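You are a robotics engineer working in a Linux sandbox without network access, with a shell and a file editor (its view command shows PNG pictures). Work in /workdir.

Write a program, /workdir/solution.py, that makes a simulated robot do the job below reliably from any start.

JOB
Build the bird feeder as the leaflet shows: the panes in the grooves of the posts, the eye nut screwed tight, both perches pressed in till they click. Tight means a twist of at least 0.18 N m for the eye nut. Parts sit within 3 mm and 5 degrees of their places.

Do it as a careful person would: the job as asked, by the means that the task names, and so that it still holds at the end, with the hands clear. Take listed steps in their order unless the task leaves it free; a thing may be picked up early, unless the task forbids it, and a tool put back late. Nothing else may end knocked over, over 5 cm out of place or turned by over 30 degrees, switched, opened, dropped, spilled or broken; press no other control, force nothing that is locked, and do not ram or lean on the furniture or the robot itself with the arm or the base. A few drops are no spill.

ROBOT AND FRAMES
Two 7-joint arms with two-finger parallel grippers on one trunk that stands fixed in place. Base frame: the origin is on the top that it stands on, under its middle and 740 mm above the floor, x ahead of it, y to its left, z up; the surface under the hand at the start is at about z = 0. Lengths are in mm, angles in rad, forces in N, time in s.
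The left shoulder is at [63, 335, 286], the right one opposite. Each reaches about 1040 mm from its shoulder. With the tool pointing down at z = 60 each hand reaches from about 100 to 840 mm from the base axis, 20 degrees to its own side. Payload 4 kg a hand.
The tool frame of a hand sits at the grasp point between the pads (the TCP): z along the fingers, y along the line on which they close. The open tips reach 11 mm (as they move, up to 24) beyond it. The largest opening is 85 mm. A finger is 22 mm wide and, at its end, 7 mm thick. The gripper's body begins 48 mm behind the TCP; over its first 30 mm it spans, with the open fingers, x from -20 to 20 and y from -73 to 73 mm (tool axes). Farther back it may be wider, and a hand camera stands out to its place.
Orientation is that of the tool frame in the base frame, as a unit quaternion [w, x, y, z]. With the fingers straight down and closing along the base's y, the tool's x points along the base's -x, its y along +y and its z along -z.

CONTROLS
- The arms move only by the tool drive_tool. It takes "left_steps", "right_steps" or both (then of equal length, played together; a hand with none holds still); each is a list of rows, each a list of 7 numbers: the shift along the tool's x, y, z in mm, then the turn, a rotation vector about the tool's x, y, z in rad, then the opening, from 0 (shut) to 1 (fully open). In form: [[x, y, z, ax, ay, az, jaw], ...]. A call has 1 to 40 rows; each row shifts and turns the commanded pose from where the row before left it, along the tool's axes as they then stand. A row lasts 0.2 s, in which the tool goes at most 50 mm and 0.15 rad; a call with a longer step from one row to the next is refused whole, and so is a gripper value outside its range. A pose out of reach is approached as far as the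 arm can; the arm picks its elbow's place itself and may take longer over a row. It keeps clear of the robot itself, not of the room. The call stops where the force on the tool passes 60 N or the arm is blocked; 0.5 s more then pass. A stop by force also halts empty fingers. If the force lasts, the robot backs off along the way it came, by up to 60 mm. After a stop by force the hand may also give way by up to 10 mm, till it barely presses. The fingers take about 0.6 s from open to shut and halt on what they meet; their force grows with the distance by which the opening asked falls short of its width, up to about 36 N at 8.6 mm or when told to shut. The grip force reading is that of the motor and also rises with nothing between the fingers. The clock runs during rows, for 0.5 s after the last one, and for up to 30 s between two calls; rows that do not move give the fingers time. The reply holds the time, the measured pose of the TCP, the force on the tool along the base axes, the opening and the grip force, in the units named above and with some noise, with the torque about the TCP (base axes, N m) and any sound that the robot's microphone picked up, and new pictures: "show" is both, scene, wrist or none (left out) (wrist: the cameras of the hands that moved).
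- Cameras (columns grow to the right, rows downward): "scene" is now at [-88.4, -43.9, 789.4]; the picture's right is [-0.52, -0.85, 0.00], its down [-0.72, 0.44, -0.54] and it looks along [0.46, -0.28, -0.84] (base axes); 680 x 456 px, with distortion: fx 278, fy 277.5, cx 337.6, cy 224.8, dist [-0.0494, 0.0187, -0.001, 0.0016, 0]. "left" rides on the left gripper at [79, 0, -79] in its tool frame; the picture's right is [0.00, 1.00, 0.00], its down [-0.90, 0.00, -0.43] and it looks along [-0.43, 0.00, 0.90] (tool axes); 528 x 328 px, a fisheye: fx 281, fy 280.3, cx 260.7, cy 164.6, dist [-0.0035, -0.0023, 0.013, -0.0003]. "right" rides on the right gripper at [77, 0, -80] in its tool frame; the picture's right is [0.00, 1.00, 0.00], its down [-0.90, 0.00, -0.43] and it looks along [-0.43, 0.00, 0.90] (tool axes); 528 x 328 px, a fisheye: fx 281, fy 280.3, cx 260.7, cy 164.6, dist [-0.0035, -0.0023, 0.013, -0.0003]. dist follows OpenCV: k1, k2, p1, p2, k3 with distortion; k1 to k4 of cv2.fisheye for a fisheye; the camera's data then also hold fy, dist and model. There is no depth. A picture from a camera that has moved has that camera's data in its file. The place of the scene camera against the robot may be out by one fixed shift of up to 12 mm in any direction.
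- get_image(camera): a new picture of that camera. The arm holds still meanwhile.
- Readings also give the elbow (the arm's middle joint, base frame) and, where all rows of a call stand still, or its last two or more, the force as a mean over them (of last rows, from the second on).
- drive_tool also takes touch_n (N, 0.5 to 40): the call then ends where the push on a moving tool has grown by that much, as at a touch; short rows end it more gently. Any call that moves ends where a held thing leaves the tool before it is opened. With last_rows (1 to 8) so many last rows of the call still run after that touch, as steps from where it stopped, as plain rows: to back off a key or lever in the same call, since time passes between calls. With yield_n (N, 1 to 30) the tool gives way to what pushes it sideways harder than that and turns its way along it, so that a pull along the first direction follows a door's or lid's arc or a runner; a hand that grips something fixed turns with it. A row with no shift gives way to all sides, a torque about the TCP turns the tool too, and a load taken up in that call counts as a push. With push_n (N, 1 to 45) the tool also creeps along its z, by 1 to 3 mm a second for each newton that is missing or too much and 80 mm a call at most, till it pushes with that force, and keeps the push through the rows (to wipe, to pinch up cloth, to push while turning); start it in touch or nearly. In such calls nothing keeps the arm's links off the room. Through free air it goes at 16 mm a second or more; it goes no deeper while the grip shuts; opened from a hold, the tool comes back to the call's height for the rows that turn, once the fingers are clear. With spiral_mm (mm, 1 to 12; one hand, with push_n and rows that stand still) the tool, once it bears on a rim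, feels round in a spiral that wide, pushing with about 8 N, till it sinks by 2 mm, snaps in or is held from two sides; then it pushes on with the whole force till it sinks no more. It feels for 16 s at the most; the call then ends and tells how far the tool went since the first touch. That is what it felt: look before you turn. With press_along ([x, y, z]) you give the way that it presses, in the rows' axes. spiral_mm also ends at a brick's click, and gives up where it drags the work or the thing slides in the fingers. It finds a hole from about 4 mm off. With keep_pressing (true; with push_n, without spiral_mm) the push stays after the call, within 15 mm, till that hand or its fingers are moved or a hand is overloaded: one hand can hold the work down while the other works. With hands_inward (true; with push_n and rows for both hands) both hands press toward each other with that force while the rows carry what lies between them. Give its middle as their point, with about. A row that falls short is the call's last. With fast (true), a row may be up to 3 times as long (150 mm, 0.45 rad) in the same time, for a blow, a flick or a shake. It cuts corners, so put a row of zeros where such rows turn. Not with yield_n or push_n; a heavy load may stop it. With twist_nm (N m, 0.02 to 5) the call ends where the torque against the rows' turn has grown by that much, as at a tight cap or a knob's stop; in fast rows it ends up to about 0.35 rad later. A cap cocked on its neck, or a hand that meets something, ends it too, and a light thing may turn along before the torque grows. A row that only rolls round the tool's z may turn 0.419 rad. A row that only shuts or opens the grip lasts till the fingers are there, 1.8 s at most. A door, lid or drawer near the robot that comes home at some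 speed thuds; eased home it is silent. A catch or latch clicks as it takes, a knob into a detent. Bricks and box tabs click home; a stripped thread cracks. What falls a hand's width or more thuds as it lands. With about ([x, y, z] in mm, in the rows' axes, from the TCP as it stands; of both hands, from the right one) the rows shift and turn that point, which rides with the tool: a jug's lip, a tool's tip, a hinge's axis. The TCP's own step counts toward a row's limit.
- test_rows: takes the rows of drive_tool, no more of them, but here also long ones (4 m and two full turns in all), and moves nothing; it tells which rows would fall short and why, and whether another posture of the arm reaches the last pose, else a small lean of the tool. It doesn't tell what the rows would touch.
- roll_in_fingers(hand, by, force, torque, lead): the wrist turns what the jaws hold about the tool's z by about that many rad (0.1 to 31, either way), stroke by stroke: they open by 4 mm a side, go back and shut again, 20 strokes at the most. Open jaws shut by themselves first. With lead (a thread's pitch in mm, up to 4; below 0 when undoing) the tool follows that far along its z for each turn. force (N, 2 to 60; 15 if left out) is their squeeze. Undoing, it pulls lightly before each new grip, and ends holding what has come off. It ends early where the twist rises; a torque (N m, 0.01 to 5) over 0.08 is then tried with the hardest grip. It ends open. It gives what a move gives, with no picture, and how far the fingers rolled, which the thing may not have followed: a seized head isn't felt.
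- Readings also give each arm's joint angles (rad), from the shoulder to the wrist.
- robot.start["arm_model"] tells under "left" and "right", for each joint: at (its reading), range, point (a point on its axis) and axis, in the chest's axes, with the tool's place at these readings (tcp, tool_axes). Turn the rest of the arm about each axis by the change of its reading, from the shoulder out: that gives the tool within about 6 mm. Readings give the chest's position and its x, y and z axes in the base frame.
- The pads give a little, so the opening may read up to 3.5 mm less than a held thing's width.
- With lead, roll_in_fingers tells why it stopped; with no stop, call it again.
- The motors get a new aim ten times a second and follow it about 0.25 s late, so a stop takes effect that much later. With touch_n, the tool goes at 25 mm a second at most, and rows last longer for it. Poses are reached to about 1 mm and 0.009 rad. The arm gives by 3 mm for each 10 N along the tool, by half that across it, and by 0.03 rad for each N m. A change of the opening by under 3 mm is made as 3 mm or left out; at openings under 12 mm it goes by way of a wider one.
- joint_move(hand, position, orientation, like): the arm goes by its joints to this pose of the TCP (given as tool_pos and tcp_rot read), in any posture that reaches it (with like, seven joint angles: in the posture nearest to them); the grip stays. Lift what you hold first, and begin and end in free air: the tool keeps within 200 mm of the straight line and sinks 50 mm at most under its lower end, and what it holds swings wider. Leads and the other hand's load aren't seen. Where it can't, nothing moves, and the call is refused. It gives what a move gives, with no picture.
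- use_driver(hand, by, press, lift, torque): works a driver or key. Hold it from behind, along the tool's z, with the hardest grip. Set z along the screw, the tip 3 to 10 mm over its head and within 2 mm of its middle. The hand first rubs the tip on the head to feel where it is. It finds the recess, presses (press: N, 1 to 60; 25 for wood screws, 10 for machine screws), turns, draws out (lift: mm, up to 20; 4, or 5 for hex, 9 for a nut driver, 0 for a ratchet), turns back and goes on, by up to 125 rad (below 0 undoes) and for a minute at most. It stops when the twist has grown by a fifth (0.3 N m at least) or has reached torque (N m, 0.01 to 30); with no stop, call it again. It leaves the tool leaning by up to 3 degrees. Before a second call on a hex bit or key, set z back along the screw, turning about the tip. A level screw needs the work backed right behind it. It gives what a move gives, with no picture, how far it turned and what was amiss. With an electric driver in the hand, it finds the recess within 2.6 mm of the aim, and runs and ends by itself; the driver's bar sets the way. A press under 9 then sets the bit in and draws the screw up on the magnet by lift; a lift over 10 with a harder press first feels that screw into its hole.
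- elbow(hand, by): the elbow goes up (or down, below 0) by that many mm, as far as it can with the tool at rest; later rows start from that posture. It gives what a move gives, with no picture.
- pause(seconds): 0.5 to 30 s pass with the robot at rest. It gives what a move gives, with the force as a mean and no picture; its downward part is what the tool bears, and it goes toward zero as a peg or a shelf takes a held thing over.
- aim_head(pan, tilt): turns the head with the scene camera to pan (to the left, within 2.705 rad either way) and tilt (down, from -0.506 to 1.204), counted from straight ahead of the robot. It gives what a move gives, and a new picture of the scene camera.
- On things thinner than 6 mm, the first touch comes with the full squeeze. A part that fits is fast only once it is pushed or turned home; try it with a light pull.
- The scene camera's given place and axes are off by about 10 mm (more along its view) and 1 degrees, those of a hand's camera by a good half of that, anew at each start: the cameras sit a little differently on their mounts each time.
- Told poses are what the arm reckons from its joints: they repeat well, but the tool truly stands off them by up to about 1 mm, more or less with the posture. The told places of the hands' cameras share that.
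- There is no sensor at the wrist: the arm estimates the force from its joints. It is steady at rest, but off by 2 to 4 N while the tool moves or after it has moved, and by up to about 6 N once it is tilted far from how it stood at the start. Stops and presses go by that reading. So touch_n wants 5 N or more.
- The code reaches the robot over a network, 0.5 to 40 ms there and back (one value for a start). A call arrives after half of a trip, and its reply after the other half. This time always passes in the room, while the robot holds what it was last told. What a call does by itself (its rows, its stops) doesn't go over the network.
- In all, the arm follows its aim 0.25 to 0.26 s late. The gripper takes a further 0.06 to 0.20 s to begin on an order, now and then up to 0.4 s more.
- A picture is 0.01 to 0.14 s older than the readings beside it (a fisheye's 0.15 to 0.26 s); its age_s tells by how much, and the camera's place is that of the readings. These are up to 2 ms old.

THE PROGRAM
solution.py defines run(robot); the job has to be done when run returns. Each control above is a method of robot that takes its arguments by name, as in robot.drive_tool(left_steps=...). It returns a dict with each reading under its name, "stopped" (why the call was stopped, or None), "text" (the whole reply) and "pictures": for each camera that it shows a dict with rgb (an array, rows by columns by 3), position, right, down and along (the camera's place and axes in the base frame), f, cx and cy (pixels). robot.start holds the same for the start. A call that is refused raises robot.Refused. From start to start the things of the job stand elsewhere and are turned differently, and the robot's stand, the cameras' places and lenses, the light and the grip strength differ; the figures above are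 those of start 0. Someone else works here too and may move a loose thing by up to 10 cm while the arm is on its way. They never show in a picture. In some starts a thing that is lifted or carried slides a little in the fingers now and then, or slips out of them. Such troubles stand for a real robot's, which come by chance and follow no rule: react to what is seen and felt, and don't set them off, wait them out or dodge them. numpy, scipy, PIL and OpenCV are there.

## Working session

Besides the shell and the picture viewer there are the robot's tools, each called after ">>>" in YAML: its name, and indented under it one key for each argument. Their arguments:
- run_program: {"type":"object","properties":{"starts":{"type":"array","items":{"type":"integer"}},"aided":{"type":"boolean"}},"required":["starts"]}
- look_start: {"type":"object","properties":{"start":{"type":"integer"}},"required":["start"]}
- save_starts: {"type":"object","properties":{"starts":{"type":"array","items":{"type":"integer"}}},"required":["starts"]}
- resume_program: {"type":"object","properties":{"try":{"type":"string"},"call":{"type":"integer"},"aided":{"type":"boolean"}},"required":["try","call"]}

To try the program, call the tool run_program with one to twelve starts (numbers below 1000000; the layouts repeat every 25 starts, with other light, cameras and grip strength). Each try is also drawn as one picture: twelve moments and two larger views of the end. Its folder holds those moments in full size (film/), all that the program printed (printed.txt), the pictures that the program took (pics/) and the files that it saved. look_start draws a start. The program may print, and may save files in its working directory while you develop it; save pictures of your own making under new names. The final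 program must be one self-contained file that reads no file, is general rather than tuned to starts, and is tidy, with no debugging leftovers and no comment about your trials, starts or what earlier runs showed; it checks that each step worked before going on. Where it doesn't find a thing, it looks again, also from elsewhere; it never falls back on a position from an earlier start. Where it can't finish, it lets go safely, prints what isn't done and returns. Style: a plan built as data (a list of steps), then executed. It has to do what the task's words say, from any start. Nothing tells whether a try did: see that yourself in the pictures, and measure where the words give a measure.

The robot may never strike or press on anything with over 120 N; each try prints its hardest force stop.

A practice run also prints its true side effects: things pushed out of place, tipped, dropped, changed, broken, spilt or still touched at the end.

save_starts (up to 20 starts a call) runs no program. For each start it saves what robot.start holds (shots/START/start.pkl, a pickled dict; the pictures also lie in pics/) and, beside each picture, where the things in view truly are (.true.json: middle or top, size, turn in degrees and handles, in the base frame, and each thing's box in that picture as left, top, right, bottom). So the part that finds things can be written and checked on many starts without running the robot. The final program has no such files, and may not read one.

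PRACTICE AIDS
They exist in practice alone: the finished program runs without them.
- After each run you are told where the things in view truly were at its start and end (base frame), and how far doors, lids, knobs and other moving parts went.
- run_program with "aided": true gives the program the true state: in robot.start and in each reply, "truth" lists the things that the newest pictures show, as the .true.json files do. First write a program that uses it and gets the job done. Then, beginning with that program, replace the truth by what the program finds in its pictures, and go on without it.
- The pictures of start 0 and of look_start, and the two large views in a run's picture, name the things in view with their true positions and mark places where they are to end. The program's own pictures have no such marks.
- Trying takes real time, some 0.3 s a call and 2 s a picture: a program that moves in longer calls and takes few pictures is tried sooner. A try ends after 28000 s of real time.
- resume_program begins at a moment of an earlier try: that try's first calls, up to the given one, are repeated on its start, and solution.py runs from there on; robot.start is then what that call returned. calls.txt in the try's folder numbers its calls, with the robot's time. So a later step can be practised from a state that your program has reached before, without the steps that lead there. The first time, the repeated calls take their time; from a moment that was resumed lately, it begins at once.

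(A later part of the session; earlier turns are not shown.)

```bash
cd /workdir && cat src/10_geometry.py src/20_parts.py src/25_kinds.py
```

```text
"""Builds the bird feeder of the leaflet, guided by the hand cameras and by touch.

Lengths are in mm. A pose is a 4 x 4 matrix; angles given to helpers are in degrees.
"""
import itertools
from copy import copy
from dataclasses import dataclass, replace

import cv2
import numpy as np
from scipy.optimize import least_squares
from scipy.spatial import ConvexHull, cKDTree
from scipy.spatial.transform import Rotation


# ---------------------------------------------------------------- poses

def shift(x=0.0, y=0.0, z=0.0):
    pose = np.eye(4)
    pose[:3, 3] = x, y, z
    return pose


def turn(axis, degrees):
    pose = np.eye(4)
    pose[:3, :3] = Rotation.from_euler(axis, degrees, degrees=True).as_matrix()
    return pose


def twist(step):
    """The pose of a shift (mm) and a rotation vector (rad)."""
    pose = shift(*step[:3])
    pose[:3, :3] = cv2.Rodrigues(np.array(step[3:6], float))[0]
    return pose


def untwist(pose):
    return np.r_[pose[:3, 3], Rotation.from_matrix(pose[:3, :3]).as_rotvec()]


def inv(pose):
    out = np.eye(4)
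    out[:3, :3] = pose[:3, :3].T
    out[:3, 3] = -pose[:3, 3] @ pose[:3, :3]
    return out


def apply(pose, points):
    return np.asarray(points, float) @ pose[:3, :3].T + pose[:3, 3]


def unit(vectors):
    return vectors / (np.linalg.norm(vectors, axis=-1, keepdims=True) + 1e-12)


def wrap(degrees, period=360.0):
    return (degrees + period / 2) % period - period / 2


def heading(vector):
    return np.degrees(np.arctan2(vector[1], vector[0]))


def angle_between(a, b):
    return np.degrees(np.arccos(np.clip(unit(a) @ unit(b), -1, 1)))


def swing(a, b, degrees=None):
    """The turn from one direction towards another: all the way, or by so much."""
    axis = unit(np.cross(a, b + (1e-6, 0, 0)))
    return twist(np.r_[0, 0, 0, axis * np.radians(angle_between(a, b) if degrees is None else degrees)])


def blend(a, b, share):
    """The pose part of the way from a to b: straight in place, even in turn."""
    pose = a @ twist(np.r_[0, 0, 0, share * untwist(inv(a) @ b)[3:]])
    pose[:3, 3] = a[:3, 3] + share * (b[:3, 3] - a[:3, 3])
    return pose


def raised(pose, by):
    return shift(z=by) @ pose


def levelled(pose):
    """The pose set flat on the table."""
    return shift(*pose[:2, 3]) @ turn("z", heading(pose[:3, 0]))


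def some(rows, count):
    """So many of the rows, spread evenly."""
    return rows[np.unique(np.linspace(0, len(rows) - 1, count).astype(int))]


DOWN = turn("y", 180)
UP = np.array([0.0, 0.0, 1.0])
SIDES = (-1, 1)


# ---------------------------------------------------------------- shapes

def block(x, y, z):
    return np.array(list(itertools.product(x, y, z)), float)


def square(half, z):
    return np.array([(half, half, z), (-half, half, z), (-half, -half, z), (half, -half, z)], float)


def circle(radius, z, count=16):
    a = np.arange(count) * 2 * np.pi / count
    return np.c_[radius * np.cos(a), radius * np.sin(a), np.full(count, float(z))]


class Shape:
    """Convex solids, which hide and collide, and marks: points on lines that show in a picture.

    A mark with a radius lies on the middle line of a round bar and stands for one side of its outline.
    The skin is points on the solids, the core is points inside them.
    """

    def __init__(self, colours=(), spacing=3.0):
        self.colours, self.spacing = colours, spacing
        self.solids, self.balls = [], []
        self.skin, self.core = np.zeros((0, 3)), np.zeros((0, 3))
        self.low, self.high = np.zeros(3), np.zeros(3)
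        self.marks = np.zeros((0, 9))

    def solid(self, *corners, skin=7.0):
        corners = np.vstack(corners)
        hull = ConvexHull(corners)
        _, first = np.unique(hull.equations.round(4), axis=0, return_index=True)
        self.solids.append(hull.equations[first])
        middle = (corners.min(0) + corners.max(0)) / 2
        self.balls.append((middle, np.linalg.norm(corners - middle, axis=1).max()))
        points = []
        for a, b, c in corners[hull.simplices]:
            n = int(max(map(np.linalg.norm, (a - b, b - c, c - a))) / skin) + 1
            i, j = np.triu_indices(n + 1)
            points.append(a + np.outer(i, b - a) / n + np.outer(j - i, c - a) / n)
        points = np.vstack([corners] + points)
        _, first = np.unique(np.round(points / (0.8 * skin)), axis=0, return_index=True)
        self.skin = np.vstack([self.skin, corners, points[first]])
        self.core = np.vstack([self.core, middle + 0.7 * (points[first] - middle)])
        self.low, self.high = self.skin.min(0), self.skin.max(0)
        return self

    def _mark(self, points, tangents, radii, taper=0.0):
        for side in SIDES if np.any(radii) else (0,):
            label = self.marks[-1, 8] + 1 if len(self.marks) else 0
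            ones = np.ones((len(points), 1))
            rows = np.c_[points, ones * tangents, side * radii * ones[:, 0], ones * (taper, label)]
            self.marks = np.vstack([self.marks, rows])
        return self

    def line(self, a, b, radius=0.0, taper=0.0):
        a, b = np.array(a, float), np.array(b, float)
        length = np.linalg.norm(b - a)
        n = int(np.clip(length / self.spacing + 0.3, 1, 12 + length / (3 * self.spacing)))
        margin = min(0.5, 1.2 / length)
        shares = margin + (1 - 2 * margin) * (np.arange(n) + 0.5) / n
        return self._mark(a + np.outer(shares, b - a), unit(b - a), radius - taper * length * shares, taper)

    def loop(self, corners):
        for a, b in zip(corners, np.roll(corners, -1, axis=0)):
            self.line(a, b)
        return self

    def ring(self, radius, pose, thickness=0.0, count=24):
        points = circle(radius, 0, count)
        return self._mark(apply(pose, points), unit(np.cross(UP, points)) @ pose[:3, :3].T, thickness)

    def prism(self, low, high):
        """A solid between two outlines, with all its edges marked."""
        self.solid(low, high).loop(low).loop(high)
        for a, b in zip(low, high):
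            self.line(a, b)
        return self

    def box(self, x, y, z):
        corners = block(x, y, z)
        return self.prism(corners[[0, 2, 6, 4]], corners[[1, 3, 7, 5]])

    def add(self, other, pose):
        """Takes in a shape that stands at a pose in this one's frame."""
        self.colours = list({*self.colours, *other.colours})
        self.skin, self.core = np.vstack([self.skin, apply(pose, other.skin)]), np.vstack([self.core, apply(pose, other.core)])
        self.low, self.high = self.skin.min(0), self.skin.max(0)
        self.solids += [planes @ inv(pose) for planes in other.solids]
        self.balls += [(apply(pose, middle), radius) for middle, radius in other.balls]
        points, tangents, rest = np.split(other.marks, [3, 6], axis=1)
        labels = (0, 0, self.marks[:, 8].max(initial=-1) + 1)
        self.marks = np.vstack([self.marks, np.c_[apply(pose, points), tangents @ pose[:3, :3].T, rest + labels]])
        return self

    def distance(self, points, within=40.0):
        """How far the nearest of the points is from the solids; it never tells too much."""
        best = within
        for planes, (middle, radius) in zip(self.solids, self.balls):
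            near = points[np.sum((points - middle) ** 2, axis=1) < (radius + max(best, 0)) ** 2]
            if len(near):
                best = min(best, (near @ planes[:, :3].T + planes[:, 3]).max(1).min())
        return best

    def gap(self, other, pose, within=40.0):
        """The room between this shape and another one that stands at a pose in its frame."""
        for a, b, where in ((self, other, pose), (other, self, inv(pose))):
            points = apply(where, b.skin)
            points = points[np.all((points > a.low - abs(within)) & (points < a.high + abs(within)), axis=1)]
            if not len(points):
                break
            within = a.distance(points, within)
        return within

    def cast(self, eye, ways, grow=0.0):
        """How far rays from the eye go till they meet the solids, grown by so much, and the face that they meet."""
        depth, face = np.full(len(ways), np.inf), np.zeros(len(ways), int)
        for number, (planes, (middle, radius)) in enumerate(zip(self.solids, self.balls)):
            along = ways @ (middle - eye)
            near = np.flatnonzero(np.sum((middle - eye) ** 2) - along ** 2 < (radius + 2 * abs(grow)) ** 2)
            if len(near):
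                rate = ways[near] @ planes[:, :3].T
                rate[np.abs(rate) < 1e-9] = 1e-9
                cut = (grow - planes[:, :3] @ eye - planes[:, 3]) / rate
                entries = np.where(rate < 0, cut, 0)
                enter = entries.max(1)
                hit = (0 < enter) & (enter < np.where(rate > 0, cut, np.inf).min(1).clip(None, depth[near]))
                depth[near[hit]], face[near[hit]] = enter[hit], 100 * number + entries[hit].argmax(1)
        return depth, face

    def hides(self, eye, points, grow):
        return self.cast(eye, unit(points - eye), grow)[0] < np.linalg.norm(points - eye, axis=1)


# ---------------------------------------------------------------- the kit

DECK, RAIL_TOP, WALL_TOP, ROD_TOP, ROD_RADIUS = 18.0, 33.0, 30.0, 201.0, 3.0
SOCKET_AT, SOCKET_HALF = 46.0, 6.0
NOTCH_AT, NOTCH_HALF, NOTCH_FLOOR, RAIL_AT = 108.0, 5.3, 22.0, 70.0
POST_LENGTH, POST_HALF, TENON, TENON_HALF = 131.0, 8.95, 16.0, 5.7
GROOVE_HALF, GROOVE_DEPTH, SILL = 2.0, 4.0, 12.0
PANE_HALF, PANE_HEIGHT, PANE_THICK = 40.5, 100.0, 3.0
CONE_RADIUS, CONE_RIM, CONE_SKIRT, CONE_HEIGHT, NECK_RADIUS, BORE = 29.9, 3.0, 22.0, 40.0, 8.8, 4.2
ROOF_HALF, ROOF_RIM, ROOF_EAVE, RIM_OUT, RIM_IN = 82.0, 6.0, 12.0, 61.8, 57.5
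KNOB_FOOT, KNOB_HALF, ROOF_HEIGHT = 46.0, 17.0, 68.0
NUT_RADIUS, NUT_BASE, NUT_NECK = 9.8, 8.2, 14.0
EYE_AT, EYE_RADIUS, EYE_WIRE, EYE_ACROSS = 25.1, 10.8, 2.6, 28.0
PERCH_HALF, PERCH_RADIUS = 82.0, 5.0
BOARD_X, BOARD_Y, BOARD_TOP = 149.7, 134.6, 8.0
RACK_AT, RACK_HALF, RACK_LONG, RACK_TOP, RACK_PITCH = 105.0, 16.0, 119.8, 25.8, 65.0
SLOTS_NEAR, SLOTS_FAR, SLOTS_APART, SLOT_HALF, BAR_HALF, BAR_OUT, BAR_TOP = -100.0, 0.0, 62.0, 2.2, 35.0, 10.1, 23.8

# A colour is red and blue against green, as logarithms counted from those of the table, and their scatter.
TABLE_WOOD, RED_WOOD, PALE_WOOD = (0.0, 0.0, 0.04), (0.155, 0.09, 0.075), (-0.14, 0.11, 0.05)
CREAM, GREEN, BRASS = (-0.27, 0.33, 0.04), (-0.71, 0.16, 0.12), (-0.09, -0.26, 0.12)
GLASS, GLASS_OVER_WOOD = (-0.38, 0.37, 0.1), (-0.09, 0.26, 0.06)
BURNT_OUT = (-1.0, 1.0, 0.04)       # stands for any pale thing in too much light


def floor_shape():
    """The rod stands on the origin; the rails run along x."""
    shape = Shape([RED_WOOD], 4.0)
    inner, outer = NOTCH_AT - NOTCH_HALF, NOTCH_AT + NOTCH_HALF
    shape.solid(block((-75, 75), (-65, 65), (0, DECK)), skin=12)
    shape.solid(circle(ROD_RADIUS, DECK, 8), circle(ROD_RADIUS, ROD_TOP, 8), skin=4)
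    shape.line((0, 0, ROD_TOP - 20), (0, 0, ROD_TOP - 2), ROD_RADIUS)
    for side in SIDES:
        y = (side * (RAIL_AT - 5), side * (RAIL_AT + 5))
        shape.solid(block((-122, 122), y, (0, NOTCH_FLOOR)))
        shape.solid(block((side * 75, side * 83), (-65, 65), (0, WALL_TOP)))
        for x in ((-122, -outer), (-inner, inner), (outer, 122)):
            shape.solid(block(x, y, (NOTCH_FLOOR - 1, RAIL_TOP)))
            shape.loop(block(x, y, (RAIL_TOP,))[[0, 1, 3, 2]])
        for x in (75, 83):
            shape.line((side * x, -62, WALL_TOP), (side * x, 62, WALL_TOP))
        for other in SIDES:
            shape.loop(square(SOCKET_HALF, DECK) + (side * SOCKET_AT, other * SOCKET_AT, 0))
    return shape


def post_shape():
    """The foot of the tenon is the origin; the grooves face +x and +y."""
    shape = Shape([RED_WOOD], 3.0)
    h, g, deep, sill = POST_HALF, GROOVE_HALF, POST_HALF - GROOVE_DEPTH, TENON + SILL
    shape.solid(square(h, TENON), square(h, POST_LENGTH)).solid(square(4, 0), square(TENON_HALF, 3), square(TENON_HALF, TENON + 1))
    outline = [(-h, -h), (h, -h), (h, -g), (deep, -g), (deep, g), (h, g),
               (h, h), (g, h), (g, deep), (-g, deep), (-g, h), (-h, h)]
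    shape.loop(np.array([(x, y, POST_LENGTH) for x, y in outline])).loop(square(h, TENON)).loop(square(TENON_HALF, 3))
    for x, y in outline:
        if h in (abs(x), abs(y)):
            shape.line((x, y, TENON if abs(x) == abs(y) else sill), (x, y, POST_LENGTH))
    return shape.line((h, -g, sill), (h, g, sill)).line((-g, h, sill), (g, h, sill))


def pane_shape():
    """The middle of the lower edge is the origin; y is across the glass. The corners are cut off."""
    shape = Shape([GLASS, GLASS_OVER_WOOD, BURNT_OUT], 4.0)
    w, t = PANE_HALF, PANE_THICK / 2
    ends = block((2 - w, w - 2), (-t, t), (0, PANE_HEIGHT))
    shape.solid(ends, block((-w, w), (-t, t), (3, PANE_HEIGHT - 3))).loop(ends[[0, 2, 6, 4]]).loop(ends[[1, 3, 7, 5]])
    for x, y in itertools.product(SIDES, SIDES):
        shape.line((x * w, y * t, 3), (x * w, y * t, PANE_HEIGHT - 3))
    return shape


def cone_shape():
    shape = Shape([GREEN], 2.5)
    shape.solid(circle(CONE_RADIUS, 0), circle(CONE_RADIUS, CONE_RIM), circle(NECK_RADIUS, CONE_SKIRT))
    shape.solid(circle(NECK_RADIUS, CONE_SKIRT - 1), circle(NECK_RADIUS, CONE_HEIGHT))
    shape.ring(CONE_RADIUS, shift(), count=48).ring(CONE_RADIUS, shift(z=CONE_RIM), count=48)
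    shape.ring(NECK_RADIUS, shift(z=CONE_SKIRT)).ring(NECK_RADIUS - 0.5, shift(z=CONE_HEIGHT))
    shape.line((0, 0, CONE_RIM), (0, 0, CONE_SKIRT), CONE_RADIUS, (CONE_RADIUS - NECK_RADIUS) / (CONE_SKIRT - CONE_RIM))
    return shape.line((0, 0, CONE_SKIRT), (0, 0, CONE_HEIGHT), NECK_RADIUS).ring(BORE, shift(z=CONE_HEIGHT), count=16)


def roof_shape():
    """A rim under the eaves goes round the posts."""
    shape = Shape([GREEN], 5.0)
    under, eave, foot = square(ROOF_HALF, ROOF_RIM), square(ROOF_HALF, ROOF_EAVE), square(KNOB_HALF, KNOB_FOOT)
    shape.solid(under, eave, foot).solid(square(RIM_OUT, 0), square(RIM_OUT, ROOF_RIM + 1), skin=12)
    shape.loop(under).loop(eave).loop(square(RIM_OUT, 0)).loop(square(RIM_IN, 0))
    shape.prism(foot, square(KNOB_HALF, ROOF_HEIGHT - 2)).ring(3.4, shift(z=ROOF_HEIGHT), count=12)
    for a, b in zip(eave, foot):
        shape.line(a, b)
    return shape


def nut_shape():
    """The eye stands in the plane of x and z."""
    shape = Shape([BRASS], 2.0)
    shape.solid(circle(NUT_RADIUS, 0), circle(NUT_RADIUS, NUT_BASE), circle(6, NUT_NECK))
    eye = shift(z=EYE_AT) @ turn("x", 90)
    middles = apply(eye, circle(EYE_RADIUS, 0, 8))
    for a, b in zip(middles, np.roll(middles, 1, axis=0)):
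        bead = block((-1, 1), (-2.2, 2.2), (-1, 1))
        shape.solid(a + bead, b + bead)
    shape.ring(EYE_RADIUS, eye, EYE_WIRE, 32).ring(NUT_RADIUS, shift()).ring(NUT_RADIUS, shift(z=NUT_BASE))
    return shape.line((0, 0, 0), (0, 0, NUT_BASE), NUT_RADIUS)


def board_shape(*colours):
    corners = block((-BOARD_X, BOARD_X), (-BOARD_Y, BOARD_Y), (0, BOARD_TOP))
    return Shape([CREAM, BURNT_OUT, *colours], 5.0).solid(corners, skin=18).loop(corners[[1, 3, 7, 5]])


def stand_on(shape, x, y, top):
    """Adds a block to a board, with the edges of its top marked."""
    corners = block(x, y, (BOARD_TOP - 1, top))
    return shape.solid(corners).loop(corners[[1, 3, 7, 5]])


def rack_holes():
    return [(RACK_AT, RACK_PITCH * k) for k in (-1.5, -0.5, 0.5, 1.5)]


def pane_slots():
    return list(itertools.product((SLOTS_NEAR, SLOTS_FAR), (-SLOTS_APART, SLOTS_APART)))


def rack_shape():
    """The board with the rack of posts and the slots for the panes."""
    shape = stand_on(board_shape(PALE_WOOD), (RACK_AT - RACK_HALF, RACK_AT + RACK_HALF), (-RACK_LONG, RACK_LONG), RACK_TOP)
    for x, y in rack_holes():
        shape.loop(square(SOCKET_HALF, RACK_TOP) + (x, y, 0))
    for (x, y), side in itertools.product(pane_slots(), SIDES):
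        stand_on(shape, (x + side * SLOT_HALF, x + side * BAR_OUT), (y - BAR_HALF, y + BAR_HALF), BAR_TOP)
    return shape


def perch_shape():
    """It lies along x, about the origin."""
    shape = Shape([PALE_WOOD, BURNT_OUT], 3.0)
    ends = [shift(x=side * PERCH_HALF) @ turn("y", 90) for side in SIDES]
    shape.solid(*(apply(end, circle(PERCH_RADIUS, 0, 12)) for end in ends), skin=5)
    for end in ends:
        shape.ring(PERCH_RADIUS, end, count=14)
    return shape.line((-PERCH_HALF, 0, 0), (PERCH_HALF, 0, 0), PERCH_RADIUS)


def fingertip(gap):
    """How far the tips reach beyond the grasp point at this opening."""
    return np.sqrt(57.2 ** 2 - (gap / 2 - 4.9) ** 2) - 32.4


def hand_shape(gap):
    """The gripper with its camera and the wrist, in the tool frame."""
    shape = Shape()
    half, tip = gap / 2, fingertip(gap)
    knuckle = (62 + 0.3 * gap - 0.0027 * gap ** 2, -64 - 0.27 * gap)
    for s in SIDES:
        shape.solid(block((-11, 11), (s * half, s * (half + 7)), (tip - 38, tip)), skin=4)
        shape.solid(block((-8, 8), (s * (half + 6), s * (half + 13.5)), (tip - 42, tip - 7)), skin=4)
        heel = [(half + 1, tip - 39), (half + 27, tip - 42), (half + 32, tip - 47)]
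        shape.solid([(x, s * y, z) for x in (-14, 14) for y, z in
                     heel + [knuckle, (knuckle[0] - 4, knuckle[1] - 7), (34, -93), (8, -76)]])
        shape.solid([(x, s * y, z) for x in (-20, 20) for y, z in
                     [(half + 1, tip - 41), (half + 15, tip - 43), (20, -80), (7, -76)]])
    shape.solid(block((-20, 20), (-25, 25), (-48,)), block((-20, 20), (-42, 42), (-80, -102)))
    shape.solid(circle(39, -100, 12), circle(47, -190, 12), circle(47, -340, 12), skin=11)
    shape.solid([(x, y, z) for y in (-16, 16) for x, z in ((68, -94), (90, -83), (99, -104), (77, -115))])
    shape.solid([(x, y, z) for y in (-7, 7) for x, z in ((36, -118), (36, -126), (72, -103), (74, -110))])
    shape.solid(block((35, 74), (-47, 47), (-140, -167)), skin=10)
    return shape.solid(block((-62, -36), (-20, 20), (-83, -118)), skin=10)


FLOOR, POST, PANE = floor_shape(), post_shape(), pane_shape()
CONE, ROOF, NUT, PERCH = cone_shape(), roof_shape(), nut_shape(), perch_shape()
RACK, BOARD = rack_shape(), board_shape()

TABLE_EDGE = 725.0

# Room that is kept for the leaflet on its stand, and for the basket and the tray beside it.
FURNITURE = Shape([CREAM, GLASS, TABLE_WOOD])
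FURNITURE.solid(block((120, 185), (-540, 20), (0, 275)), block((358,), (-540, 20), (0,)), skin=25)
FURNITURE.solid(block((120, 415), (-845, -657), (0, 100)), skin=25).solid(block((130, 425), (250, 380), (0, 48)), skin=25)
HANDS = {}


def hand(gap):
    gap = int(np.clip(round(gap / 2) * 2, 0, 86))
    if gap not in HANDS:
        HANDS[gap] = hand_shape(gap)
    return HANDS[gap]


# ---------------------------------------------------------------- how each part is held and where it belongs

def spins(count, axis="z"):
    return [turn(axis, 360 * k / count) for k in range(count)]


def upended(height):
    return shift(z=height) @ turn("y", 180)


@dataclass(eq=False)
class Grip:
    pose: np.ndarray        # of the tool, on the part
    width: float            # between the pads
    opening: float          # of the fingers on their way in and out
    feel: bool = False      # the fingertips go down till they touch what the part lies on


def hold(place, yaw=0.0, lean=0.0, reach=0.0):
    """The tool's pose on a part. It leans towards its camera, and the place lies so far beyond the TCP."""
    return shift(*place) @ turn("z", yaw) @ turn("y", -lean) @ DOWN @ shift(z=-reach)


def reach_for(width, depth, slant):
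    """The reach at which slanting fingers end so far under a place."""
    slant = np.radians(slant)
    return fingertip(width) - (depth - 11 * abs(np.sin(slant))) / np.cos(slant)


def by_corner(width, depth, slant):
    """The shift of the tool that puts the lower corners of slanting pads on a place, ending so far under it."""
    sine, cosine = abs(np.sin(np.radians(slant))), np.cos(np.radians(slant))
    aside = max(11 - depth / (sine + cosine), 0) * np.clip(slant / 19, -1, 1)
    return shift(aside, 0, (depth - (11 - abs(aside)) * sine) / cosine - fingertip(width))


def lying_grips(heights, yaws, leans, width, opening, depth, feel=False, dip=0.0):
    """Grips for a part that lies on its side with its head dipping by so much, with the camera either way."""
    return [Grip(hold((0, 0, z), yaw, side * lean) @ by_corner(width, depth, side * (90 - lean + dip)), width, opening, feel)
            for lean, side, z, yaw in itertools.product(leans, SIDES, heights, yaws)]


def rim_grips(*ways):
    """Grips on the faces of a pane, each given as the lean and the x and z at which the fingertips end."""
    return [Grip(hold((side * x, 0, z), 0, side * lean, fingertip(PANE_THICK)), PANE_THICK, 16)
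            for lean, x, z in ways for side in SIDES]


def bar_grips(leans, places, depths):
    """Grips across a perch."""
    return [Grip(hold((x, 0, 0), lean=lean) @ by_corner(2 * PERCH_RADIUS, depth, -lean), 2 * PERCH_RADIUS, 20)
            for lean, x, depth in itertools.product(leans, places, depths)]


@dataclass(eq=False)
class Kind:
    name: str
    shape: Shape
    turns: list             # turns that leave it as it was
    round_about: tuple = (0, 0, 0)  # the axis about which no turn of it shows
    twins: list = ()        # turns that leave it nearly as it was
    lies: list = ()         # ways in which it can come to rest, the best first
    topples: float = 50.0   # from how far off the best of them it falls into it
    grips: list = ()        # the best first; a thing with none is not lifted
    spare_grips: list = ()  # these only serve to stand it up again
    handles: list = ()      # places by which it can be dragged
    seats: list = ()        # poses in the floor's frame
    seat_turns: list = ()   # if given, it is set in only in these of its turns
    play: tuple = (2.5, 2.5, 2.5, 4, 4, 4)  # how far off a seat it may be, along and about its own axes
    entry: float = 0.0      # how far above its seat it begins to engage
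    gropes: tuple = (0, 0)  # if a spiral would drag the work, it is tried so far aside instead
    slides: float = 0.0     # from how far above its seat it slides home by itself
    slender: bool = False   # the hand's own camera does not show well enough how it is held
    hands: tuple = ("right", "left")


QUARTERS, UPRIGHT, PRONE = (180, 270, 0, 90), np.eye(4), turn("x", 90)
ROOF_AT, ROOF_TOP, NUT_AT = 127.0, 195.0, 197.0

FLOORS = Kind("floor", FLOOR, spins(2))
RACKS = Kind("board with the rack", RACK, spins(1), twins=spins(2)[1:])
BOARDS = Kind("plain board", BOARD, spins(2))
CONES = Kind(
    "seed cone", CONE, spins(24), round_about=(0, 0, 1), lies=[UPRIGHT, turn("x", 118), turn("x", 118)],
    grips=[Grip(hold((0, 0, 39.5), lean=45, reach=12), 2 * NECK_RADIUS, 34)],
    spare_grips=[Grip(hold((0, 0, 39.5), lean=lean, reach=12), 2 * NECK_RADIUS, 34) for lean in (0, -35)]
    + lying_grips([33], [0], (100, 85, 115, 70), 2 * NECK_RADIUS, 28, 7, dip=29)
    + lying_grips([CONE_RIM / 2], [0], (105, 90, 120, 75, 140, 160), 2 * CONE_RADIUS, 72, 12, dip=29),
    handles=[(0, 0, 25)],
    seats=[shift(z=DECK)], play=(2.5, 2.5, 2.5, 4, 4, 180), entry=ROD_TOP - DECK, slides=120)
POSTS = Kind(
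    "post", POST, spins(1), twins=spins(4)[1:] + [upended(POST_LENGTH) @ spin for spin in spins(4)],
    lies=[PRONE, PRONE, UPRIGHT],
    grips=[Grip(hold((0, 0, 123), yaw), 2 * POST_HALF, 34) for yaw in QUARTERS]
    + lying_grips((121, 104, 84), QUARTERS, (45, 60, 75, 90), 2 * POST_HALF, 28, 6.5),
    spare_grips=lying_grips((64, 44, 24), QUARTERS, (90, 65, 115, 45, 135), 2 * POST_HALF, 28, 6.5)
    + lying_grips((121, 96, 74), QUARTERS, (115, 135), 2 * POST_HALF, 28, 6.5)
    + lying_grips((24,), QUARTERS, (160,), 2 * POST_HALF, 28, 12)
    + lying_grips((70, 95, 45, 121, 24), [yaw for yaw in range(0, 360, 22) if 10 < yaw % 90 < 80], (90, 60, 120),
                  2 * POST_HALF, 30, 2),
    handles=[(0, 0, z) for z in (65, 25, 105)],
    seats=[spin @ shift(-SOCKET_AT, -SOCKET_AT, DECK - TENON) for spin in spins(4)], entry=TENON,
    slender=True, hands=("right",))
PANES = Kind(
    "pane", PANE, spins(2) + [upended(PANE_HEIGHT) @ spin for spin in spins(2)], lies=[PRONE, PRONE, UPRIGHT],
    grips=[Grip(hold((x, 0, 110)), PANE_THICK, 22) for x in (-22, 22)]
    + rim_grips((0, 0, 86), (30, -20, 84), (30, 10, 86), (55, -22, 84))
    + lying_grips((80, 62), [90], (60, 75, 90), 2 * PANE_HALF, 85, 0.5, feel=True),
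    spare_grips=lying_grips((50, 70, 85), [90], (90, 70, 110), 2 * PANE_HALF, 85, 0.5, feel=True)
    + rim_grips(*itertools.product((90, 55, 125), [-26], (50, 82))),
    handles=[(x, 0, z) for x in (0, -28, 28) for z in (50, 12, 88)],
    seats=[spin @ shift(0, -SOCKET_AT, DECK + SILL) for spin in spins(4)], seat_turns=spins(2),
    entry=POST_LENGTH - TENON - SILL, gropes=(0, 0.6), slides=65, slender=True, hands=("right",))
ROOFS = Kind(
    "roof", ROOF, spins(4), lies=[UPRIGHT, UPRIGHT, turn("x", 140)],
    grips=[Grip(hold((0, 0, 72)), 2 * KNOB_HALF, 52)],
    spare_grips=[Grip(hold((0, 0, 57), lean=lean, reach=reach_for(2 * KNOB_HALF, 9, lean)), 2 * KNOB_HALF, 52) for lean in (25, -25)]
    + [Grip(shift(x, ROOF_HALF - 14, 12) @ turn("x", 80) @ turn("z", yaw) @ shift(z=-fingertip(13)), 13, 30)
       for x in (0, 35, -35) for yaw in (0, 180)],
    handles=circle(70, 10, 4), seats=[shift(z=ROOF_AT)], seat_turns=spins(2), entry=ROD_TOP - ROOF_AT)
NUTS = Kind(
    "eye nut", NUT, spins(2), lies=[UPRIGHT, turn("x", 105), turn("y", 82)], topples=12.0,
    grips=[Grip(hold((0, 0, 40)), 2 * EYE_WIRE, 38)],
    spare_grips=lying_grips([EYE_AT + 4], [0], (45, 60, 82), 2 * EYE_WIRE, 20, 9, dip=-8)
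    + lying_grips([EYE_AT], [90], (65, 55, 75), EYE_ACROSS, 37, 2.5, feel=True, dip=14)
    + lying_grips([NUT_BASE / 2], [90], (104, 76, 132, 58, 150), 2 * NUT_RADIUS, 29, 6, dip=14)
    + lying_grips([NUT_BASE / 2], range(0, 180, 15), (104, 76, 132, 58, 150), 2 * NUT_RADIUS, 27, 3, dip=14),
    handles=[(x, 0, EYE_AT + 1) for x in (0, -4, 4, -9, 9)],
    seats=[shift(z=NUT_AT) @ turn("z", 120)], seat_turns=spins(1), play=(2.5, 2.5, 7, 6, 6, 180),
    entry=ROD_TOP - NUT_AT, gropes=(1.5, 0.4))
PERCHES = Kind(
    "perch", PERCH, [a @ b for a in spins(2) for b in spins(24, "x")], round_about=(1, 0, 0), lies=[UPRIGHT],
    grips=bar_grips((0, -42, -55, 42, 55, -30, 30), (0, 15, -15, 30, -30), (7, 3)),
    spare_grips=bar_grips((0, 25, -25, 50, -50, 75, -75), (50, -50, 72, -72), (3,)),
    handles=[(x, 0, 0) for x in (0, -40, 40, -70, 70)],
    seats=[spin @ shift(NOTCH_AT, 0, NOTCH_FLOOR + PERCH_RADIUS) @ turn("z", 90) for spin in spins(2)],
    play=(2.0, 3.5, 3.5, 180, 4, 4), entry=11.0, slides=6.0, hands=("left", "right"))
```

```bash
cd /workdir && cat src/40_arm.py src/50_bench.py
```

```text
# ---------------------------------------------------------------- the arms

class Trouble(Exception):
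    """A step did not go as planned."""
    weight = 1


class Blocked(Trouble):
    """A hand met something on its way."""
    weight = 4


class Dropped(Trouble):
    """What the hand held has left it."""


FULL_GAP, UPPER_ARM, FOREARM, WRIST_TO_TCP = 85.0, 421.0, 314.0, 309.5
GIVE = np.array([0.15, 0.15, 0.3])      # mm for each N along the tool's axes
CAMERA = shift(78, 0, -80) @ turn("y", -25.5) @ turn("z", 90)


def upright(place, yaw):
    """The tool pointing down; at yaw 0 its camera is on the robot's side."""
    return shift(*place) @ turn("z", yaw) @ DOWN


def looking(target, distance, yaw, pitch):
    """The tool's pose for a view of a point, along a heading and so far off the plumb line."""
    camera = turn("z", yaw) @ turn("y", 25.5 - pitch) @ DOWN @ CAMERA
    camera[:3, 3] = target - distance * camera[:3, 2]
    return camera @ inv(CAMERA)


class Arm:
    """Rows count from the pose last asked for, which the arm only comes near: the aim keeps track of it."""

    def __init__(self, robot, side, sounds):
        self.robot, self.side, self.sounds = robot, side, sounds
        self.shoulder = np.array([60.0, 330.0 if side == "left" else -330.0, 286.0])
        self.parked = upright((330, 420 if side == "left" else -560, 340), 180)
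        self.mount, self.first_pictures, self.cast = np.zeros(6), [], None
        self.read(robot.start)
        self.aim, self.landings = self.pose, 1
        self.opening = min(self.gap, FULL_GAP)

    def read(self, reply):
        w, x, y, z = reply[f"{self.side}_tcp_rot"]
        self.pose = shift(*reply[f"{self.side}_tool_pos"])
        self.pose[:3, :3] = Rotation.from_quat([x, y, z, w]).as_matrix()
        self.gap = reply[f"{self.side}_finger_gap"]
        self.force = np.array(reply[f"{self.side}_wrist_force"])
        self.moment = np.array(reply[f"{self.side}_moment"])
        self.sounds += [line for line in reply["text"].splitlines() if line.startswith("heard")]
        self.reply = reply
        return reply

    def links(self, tool):
        """The upper arm and the forearm for a pose, with the elbow as high as it goes."""
        span = tool[:3, 3] - WRIST_TO_TCP * tool[:3, 2] - self.shoulder
        length, way = np.linalg.norm(span), unit(span)
        ahead = (length ** 2 + UPPER_ARM ** 2 - FOREARM ** 2) / (2 * length)
        upper = way * ahead + unit(UP - way * way[2]) * np.sqrt(max(UPPER_ARM ** 2 - ahead ** 2, 0))
        return upper, span - upper

    def strain(self, tool):
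        """How near a pose is to the limits of the arm: 1 is at a limit. The right upper arm has to clear the leaflet."""
        along, (upper, forearm) = tool[:3, 2], self.links(tool)
        length, slope = np.linalg.norm(upper + forearm), heading(upper[::2])
        bend, roll = angle_between(forearm, along), angle_between(np.cross(along, forearm), tool[:3, 1])
        return max((length - 500) / 228, (450 - length) / 170, (bend - 75) / 38, (45 - bend) / 33, roll / 168,
                   (48 - slope) / 25 * (self.side == "right"))

    def posture(self, tool):
        """Place, lean and yaw, with the yaw counted so that the wrist never turns through its stop."""
        along = tool[:3, 2]
        lean = unit(np.cross(along, UP)) * np.radians(angle_between(-UP, along))
        bearing = heading(tool[:3, 3] - WRIST_TO_TCP * along - self.shoulder)
        yaw = heading(-(twist(np.r_[0, 0, 0, -lean]) @ tool)[:3, 0])
        return np.r_[tool[:3, 3], lean, bearing + (yaw - bearing) % 360]

    def between(self, a, b, step=40.0, swing=8.0):
        """The poses from a to b, in steps of so many mm and degrees at the most."""
        a, b = self.posture(a), self.posture(b)
        change = b - a
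        turned = np.degrees(np.linalg.norm(change[3:6])) + abs(change[6])
        count = int(max(np.linalg.norm(change[:3]) / step, turned / swing)) + 1
        return [twist(p[:6]) @ turn("z", p[6]) @ DOWN for p in a + np.outer(np.arange(1, count + 1) / count, change)]

    def play(self, rows, **options):
        """Plays rows of steps with the present opening; returns why they stopped, if they did."""
        for first in range(0, len(rows), 40):
            batch = [[*map(float, row), float(self.opening / FULL_GAP)] for row in rows[first:first + 40]]
            try:
                stopped = self.read(self.robot.drive_tool(**{f"{self.side}_steps": batch}, **options))["stopped"]
            except self.robot.Refused as refusal:
                raise Trouble(f"a move was refused ({refusal})") from refusal
            for row in batch:
                self.aim = self.aim @ twist(row)
            if stopped or "push_n" in options or self.error(self.aim) > 4:
                push = options.get("push_n", 0) * (not stopped) * np.array(options.get("press_along", UP))
                self.aim, self.landings = self.pose @ shift(*push * GIVE), int(not push.any())
            elif np.any(rows):
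                self.landings += 1
                self.aim = blend(self.aim, self.pose, max(1 / self.landings, 0.2))
            if stopped and "left the tool" in stopped:
                raise Dropped("the part slipped out of the fingers")
            if stopped:
                return stopped
        return None

    def follow(self, poses, **options):
        return self.play([untwist(inv(a) @ b) for a, b in zip([self.aim] + poses, poses)], **options)

    def move(self, *goals, step=45.0, **options):
        """Goes through the goals in straight lines, coming to rest at each."""
        poses = [self.aim]
        for goal in goals:
            poses += self.between(poses[-1], goal, step) + [goal]
        return self.follow(poses[1:], **options)

    def settle(self, goal):
        """If the hand is a little off the goal of its last move, it is given time, and then sent on by what is missing."""
        for waited in (False, True):
            if 1.5 < self.error(goal) < 15:
                self.aim, self.landings = (self.pose, 1) if waited else (self.aim, self.landings)
                note("settle", waited, (self.pose - goal)[:3, 3])
                if stopped := self.move(goal, touch_n=6):
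                    return stopped
        return None

    def press(self, force, way=0 * UP, **options):
        """Creeps down till the hand pushes with this force, and keeps that up on a way across."""
        rows, axes = int(np.linalg.norm(way) / 3) + 3, self.pose[:3, :3]
        return self.play([np.r_[way @ axes / rows, 0, 0, 0]] * rows, push_n=force, press_along=(-UP @ axes).tolist(), **options)

    def lift(self, height):
        """Goes straight up. After a press, the first part of the way only takes the load off the arm."""
        goal = self.pose[2, 3] + height
        for _ in range(8):
            if goal - self.pose[2, 3] > 2.5:
                self.move(raised(self.aim, goal - self.pose[2, 3]), step=4.0)
                self.aim, self.landings = self.pose, 1

    def lift_elbow(self):
        sag = self.shoulder[2] + self.links(self.pose)[0][2] - self.reply[f"{self.side}_elbow"][2]
        if sag > 8:
            self.read(self.robot.elbow(hand=self.side, by=float(sag)))
            note("elbow", sag, self.shoulder[2] + self.links(self.pose)[0][2] - self.reply[f"{self.side}_elbow"][2], self.pose, self.aim)
            self.aim, self.landings = self.pose, 0

    def error(self, goal):
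        return np.linalg.norm(goal[:3, 3] - self.pose[:3, 3])

    def grip(self, opening):
        self.opening = opening
        self.play(np.zeros((1, 6)))

    def picture(self):
        self.play(np.zeros((1, 6)), show="wrist")
        picture = self.reply["pictures"][self.side]
        if len(self.first_pictures) < 3:
            self.first_pictures.append(picture)
            self.cast = table_tone(self.first_pictures)
        return View(picture, self.pose, self.gap, self.mount, self.cast)


# ---------------------------------------------------------------- what stands where, and ways between it

LEFT, MIDDLE, RIGHT = (535.0, 60.0, 0.0), (525.0, -220.0, 0.0), (525.0, -500.0, 0.0)
LAY_BYS = {"left": (550.0, 315.0, 0.0), "right": (570.0, -738.0, 0.0)}
HUBS = [upright((500, y, z), yaw) for z in (300, 380) for y in (-220, -450, 0) for yaw in (180, 90, 270)]
CLEAR_HEIGHT, GOOD_ROOM, HOVER = 240.0, 6.0, 15.0
STROKE_END = 90.0               # the hand's yaw after each half turn of the nut
EYE_LEVEL = 239.5               # the hand's height for turning it
TIGHT = 0.18


@dataclass(eq=False)
class Part:
    kind: Kind
    pose: np.ndarray
    lost: bool = True           # then its pose only tells where to look first
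    seat: np.ndarray = None     # its pose in the floor's frame, once it is built in
    home: np.ndarray = None     # where it was found first
    fast: bool = False          # clicked in
    misses: tuple = ()          # poses in which the fingers did not get hold of it

    @property
    def middle(self):
        return apply(self.pose, (self.kind.shape.low + self.kind.shape.high) / 2)


@dataclass(eq=False)
class Target:
    """Where a part is to go: a pose in the frame of the floor or of a board or, with no base, on the table."""
    base: Part
    place: np.ndarray
    entry: float                # how far above that the part begins to engage
    short: float = 0.0          # how far above it the fingers have to let go
    toll: float = 0.0           # how much less it is liked than others

    @property
    def pose(self):
        return self.base.pose @ self.place if self.base else self.place


def backed_off(tool, by=45.0):
    return tool @ shift(z=-by)


class Bench:
    def __init__(self, robot):
        self.sounds = []                # since a part was last taken up
        self.left, self.right = Arm(robot, "left", self.sounds), Arm(robot, "right", self.sounds)
        self.arm = self.right           # the one that works
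        self.vain = 0                   # searches that found nothing, in a row
        kit = [(FLOORS, 1, MIDDLE), (RACKS, 1, RIGHT), (POSTS, 4, RIGHT), (PANES, 4, RIGHT), (ROOFS, 1, LEFT),
               (CONES, 1, LEFT), (NUTS, 1, LEFT), (BOARDS, 1, LEFT), (PERCHES, 2, LEFT)]
        self.parts = [Part(kind, shift(*spot)) for kind, count, spot in kit for _ in range(count)]
        self.floor, self.rack, self.board = (self.loose(kind)[0] for kind in (FLOORS, RACKS, BOARDS))
        self.load = self.grip = self.in_hand = self.target = self.unchecked = None

    def loose(self, kind):
        return [part for part in self.parts if part.kind is kind and part.seat is None]

    def built(self, kind=None):
        return [part for part in self.parts if kind in (None, part.kind) and part.seat is not None]

    def put(self, part, pose):
        """Notes where a part is; what is built in goes with the floor."""
        part.pose, part.lost = pose, False
        if part.seat is not None:
            part.seat = inv(self.floor.pose) @ pose
        for each in self.built():
            each.pose = self.floor.pose @ each.seat

    def things(self, *without):
        """The shapes and poses of all that is known, but for some parts."""
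        if self.load is not None:
            self.load.pose = self.arm.pose @ self.in_hand
        return [(part.kind.shape, part.pose) for part in self.parts
                if not part.lost and part not in without] + [(FURNITURE, np.eye(4))]

    @property
    def snapped(self):
        return any("snap" in sound for sound in self.sounds)

    def other(self, arm):
        return self.left if arm is self.right else self.right

    def laden(self, arm):
        return arm is self.arm and self.load is not None

    def fixtures(self, *without):
        """As things, with the floor where it was last while it is lost."""
        return self.things(*without) + [(FLOOR, self.floor.pose)] * self.floor.lost

    def obstacles(self, arm):
        other = self.other(arm)
        return self.fixtures(self.load if arm is self.arm else None) + [(hand(other.gap), other.pose)]

    def room(self, tool, gap, obstacles, within, laden=False):
        """The least distance from the hand, and from its load if asked, to the table and the obstacles."""
        for shape, pose in [(hand(gap), tool)] + ([(self.load.kind.shape, tool @ self.in_hand)] if laden else []):
            within = min(within, (shape.skin @ pose[2, :3]).min() + pose[2, 3])
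            back = inv(pose)
            for other, where in obstacles:
                if within > -1:
                    within = shape.gap(other, back @ where, within)
        return within

    def fits(self, tool):
        """Whether the working hand has ample room at a pose, within the reach of its arm."""
        arm, fixtures = self.arm, self.fixtures(self.load)
        return arm.strain(tool) < 0.94 and self.room(tool, max(arm.gap, arm.opening), fixtures, 13.0, self.laden(arm)) > 12

    def route(self, arm, goal, margin):
        """A clear way to a pose: up, across and down; if need be with a step aside at its ends, or through a hub."""
        obstacles, laden = self.obstacles(arm), self.laden(arm)
        limit = max(1.0, arm.strain(arm.aim)) if arm is self.arm else 1.4      # the way to the lookout needs a straight wrist
        lowest = (CLEAR_HEIGHT + self.hang() * laden) * self.floor.lost

        def room(pose):
            return self.room(pose, arm.gap if laden else max(arm.gap, arm.opening), obstacles, margin, laden)

        def clear(a, b, least):
            poses = arm.between(a, b, 15.0, 6.0)
            poses = poses[2::4] + poses[::4] + poses[1::2]
            return all(arm.strain(pose) <= limit for pose in poses) and all(room(pose) >= least for pose in poses)

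        def exits(end, asides):
            """Ways from a pose to the open air: the length of each, and its corners."""
            least = min(room(end) - 2, margin / 2)
            outward = turn("z", heading((end - self.floor.pose)[:3, 3]))
            for aside in [0 * UP] + [-45 * end[:3, 2], -90 * end[:3, 2], *apply(outward, circle(70, 0, 10))] * asides:
                corners = [end] + [shift(*aside) @ end] * bool(aside.any())
                for by in range(0, 330, 30):
                    pose = raised(corners[-1], by)
                    if not clear(raised(pose, -30) if by else end, pose, least):
                        break
                    if pose[2, 3] >= lowest and room(pose) >= 0.8 * margin:
                        yield by + 2 * np.linalg.norm(aside), corners + [pose] * (by > 0)

        for asides in (False, True):
            ends = list(exits(arm.aim, asides)), list(exits(goal, asides))
            for (_, out), (_, back) in sorted(itertools.product(*ends), key=lambda pair: pair[0][0] + pair[1][0])[:300]:
                if clear(out[-1], back[-1], 0.75 * margin):
                    return out[1:] + back[::-1]
        for hub in HUBS:
            out, back = (next((way for _, way in ways if clear(way[-1], hub, 0.75 * margin)), None) for ways in ends)
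            if out and back:
                return out[1:] + [hub] + back[::-1]
        return None

    def drive(self, arm, route):
        if route is None:
            raise Trouble(f"no clear way for the {arm.side} hand")
        if min(heading(arm.links(pose)[0][::2]) for pose in route) < 36 and arm is self.right:
            arm.lift_elbow()
        if arm.move(*route, step=30.0 if self.laden(arm) else 45.0):
            self.floor.lost = True
            raise Blocked(f"the {arm.side} hand met something on its way")
        arm.settle(route[-1])
        if arm.error(route[-1]) > 5:
            raise Trouble(f"the {arm.side} hand did not get where it was sent")

    def travel(self, goal):
        """Takes the working hand to a pose. The other one gets out of the way, unless it watches and is not in it."""
        route = self.watching and goal[1, 3] < self.floor.pose[1, 3] + 120 and self.route(self.arm, goal, 14.0)
        if not route:
            self.park()
        self.drive(self.arm, route or self.route(self.arm, goal, 14.0) or self.route(self.arm, goal, 6.0))

    def hang(self):
        """How far the load hangs under the fingertips."""
        if self.load is None:
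            return 0.0
        return max(self.arm.pose[2, 3] - 24 - apply(self.arm.pose @ self.in_hand, self.load.kind.shape.skin)[:, 2].min(), 0)

    def rise(self):
        """Goes straight up till the hand and its load clear the top of the rod, as far as that is free."""
        arm, obstacles = self.arm, self.obstacles(self.arm)
        if arm.gap < arm.opening - 3:
            arm.grip(arm.opening)
        least = min(self.room(arm.aim, arm.gap, obstacles, 8.0) - 2, 3.0)
        goal = arm.aim
        while goal[2, 3] < CLEAR_HEIGHT + self.hang() and arm.strain(raised(goal, 10)) < 0.98 \
                and self.room(raised(goal, 10), arm.gap, obstacles, 8.0) >= least:
            goal = raised(goal, 10)
        if goal is not arm.aim:
            arm.move(goal, step=25.0)

    def park(self):
        idle = self.other(self.arm)
        if idle.error(idle.parked) > 20:
            self.drive(idle, self.route(idle, idle.parked, 14.0) or self.route(idle, idle.parked, 6.0))

    def use(self, arm):
        """Makes an arm the working one."""
        if arm is not self.arm:
            self.park()
        self.arm = arm
        return arm

    @property
    def lookout(self):
        """Where the left hand's camera sees the feeder from the side."""
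        return looking(self.floor.pose[:3, 3] + (0, 0, 120), 330, -52, 74)

    @property
    def watching(self):
        return self.arm is self.right and self.left.error(self.lookout) < 25

    def watch(self):
        """Sends the left hand to its lookout, if there is room for it."""
        if self.arm is self.right and not self.watching:
            if self.room(self.lookout, self.left.gap, self.obstacles(self.left), 25.0) == 25:
                route = self.route(self.left, self.lookout, 20.0)
                if route:
                    self.drive(self.left, route)
```

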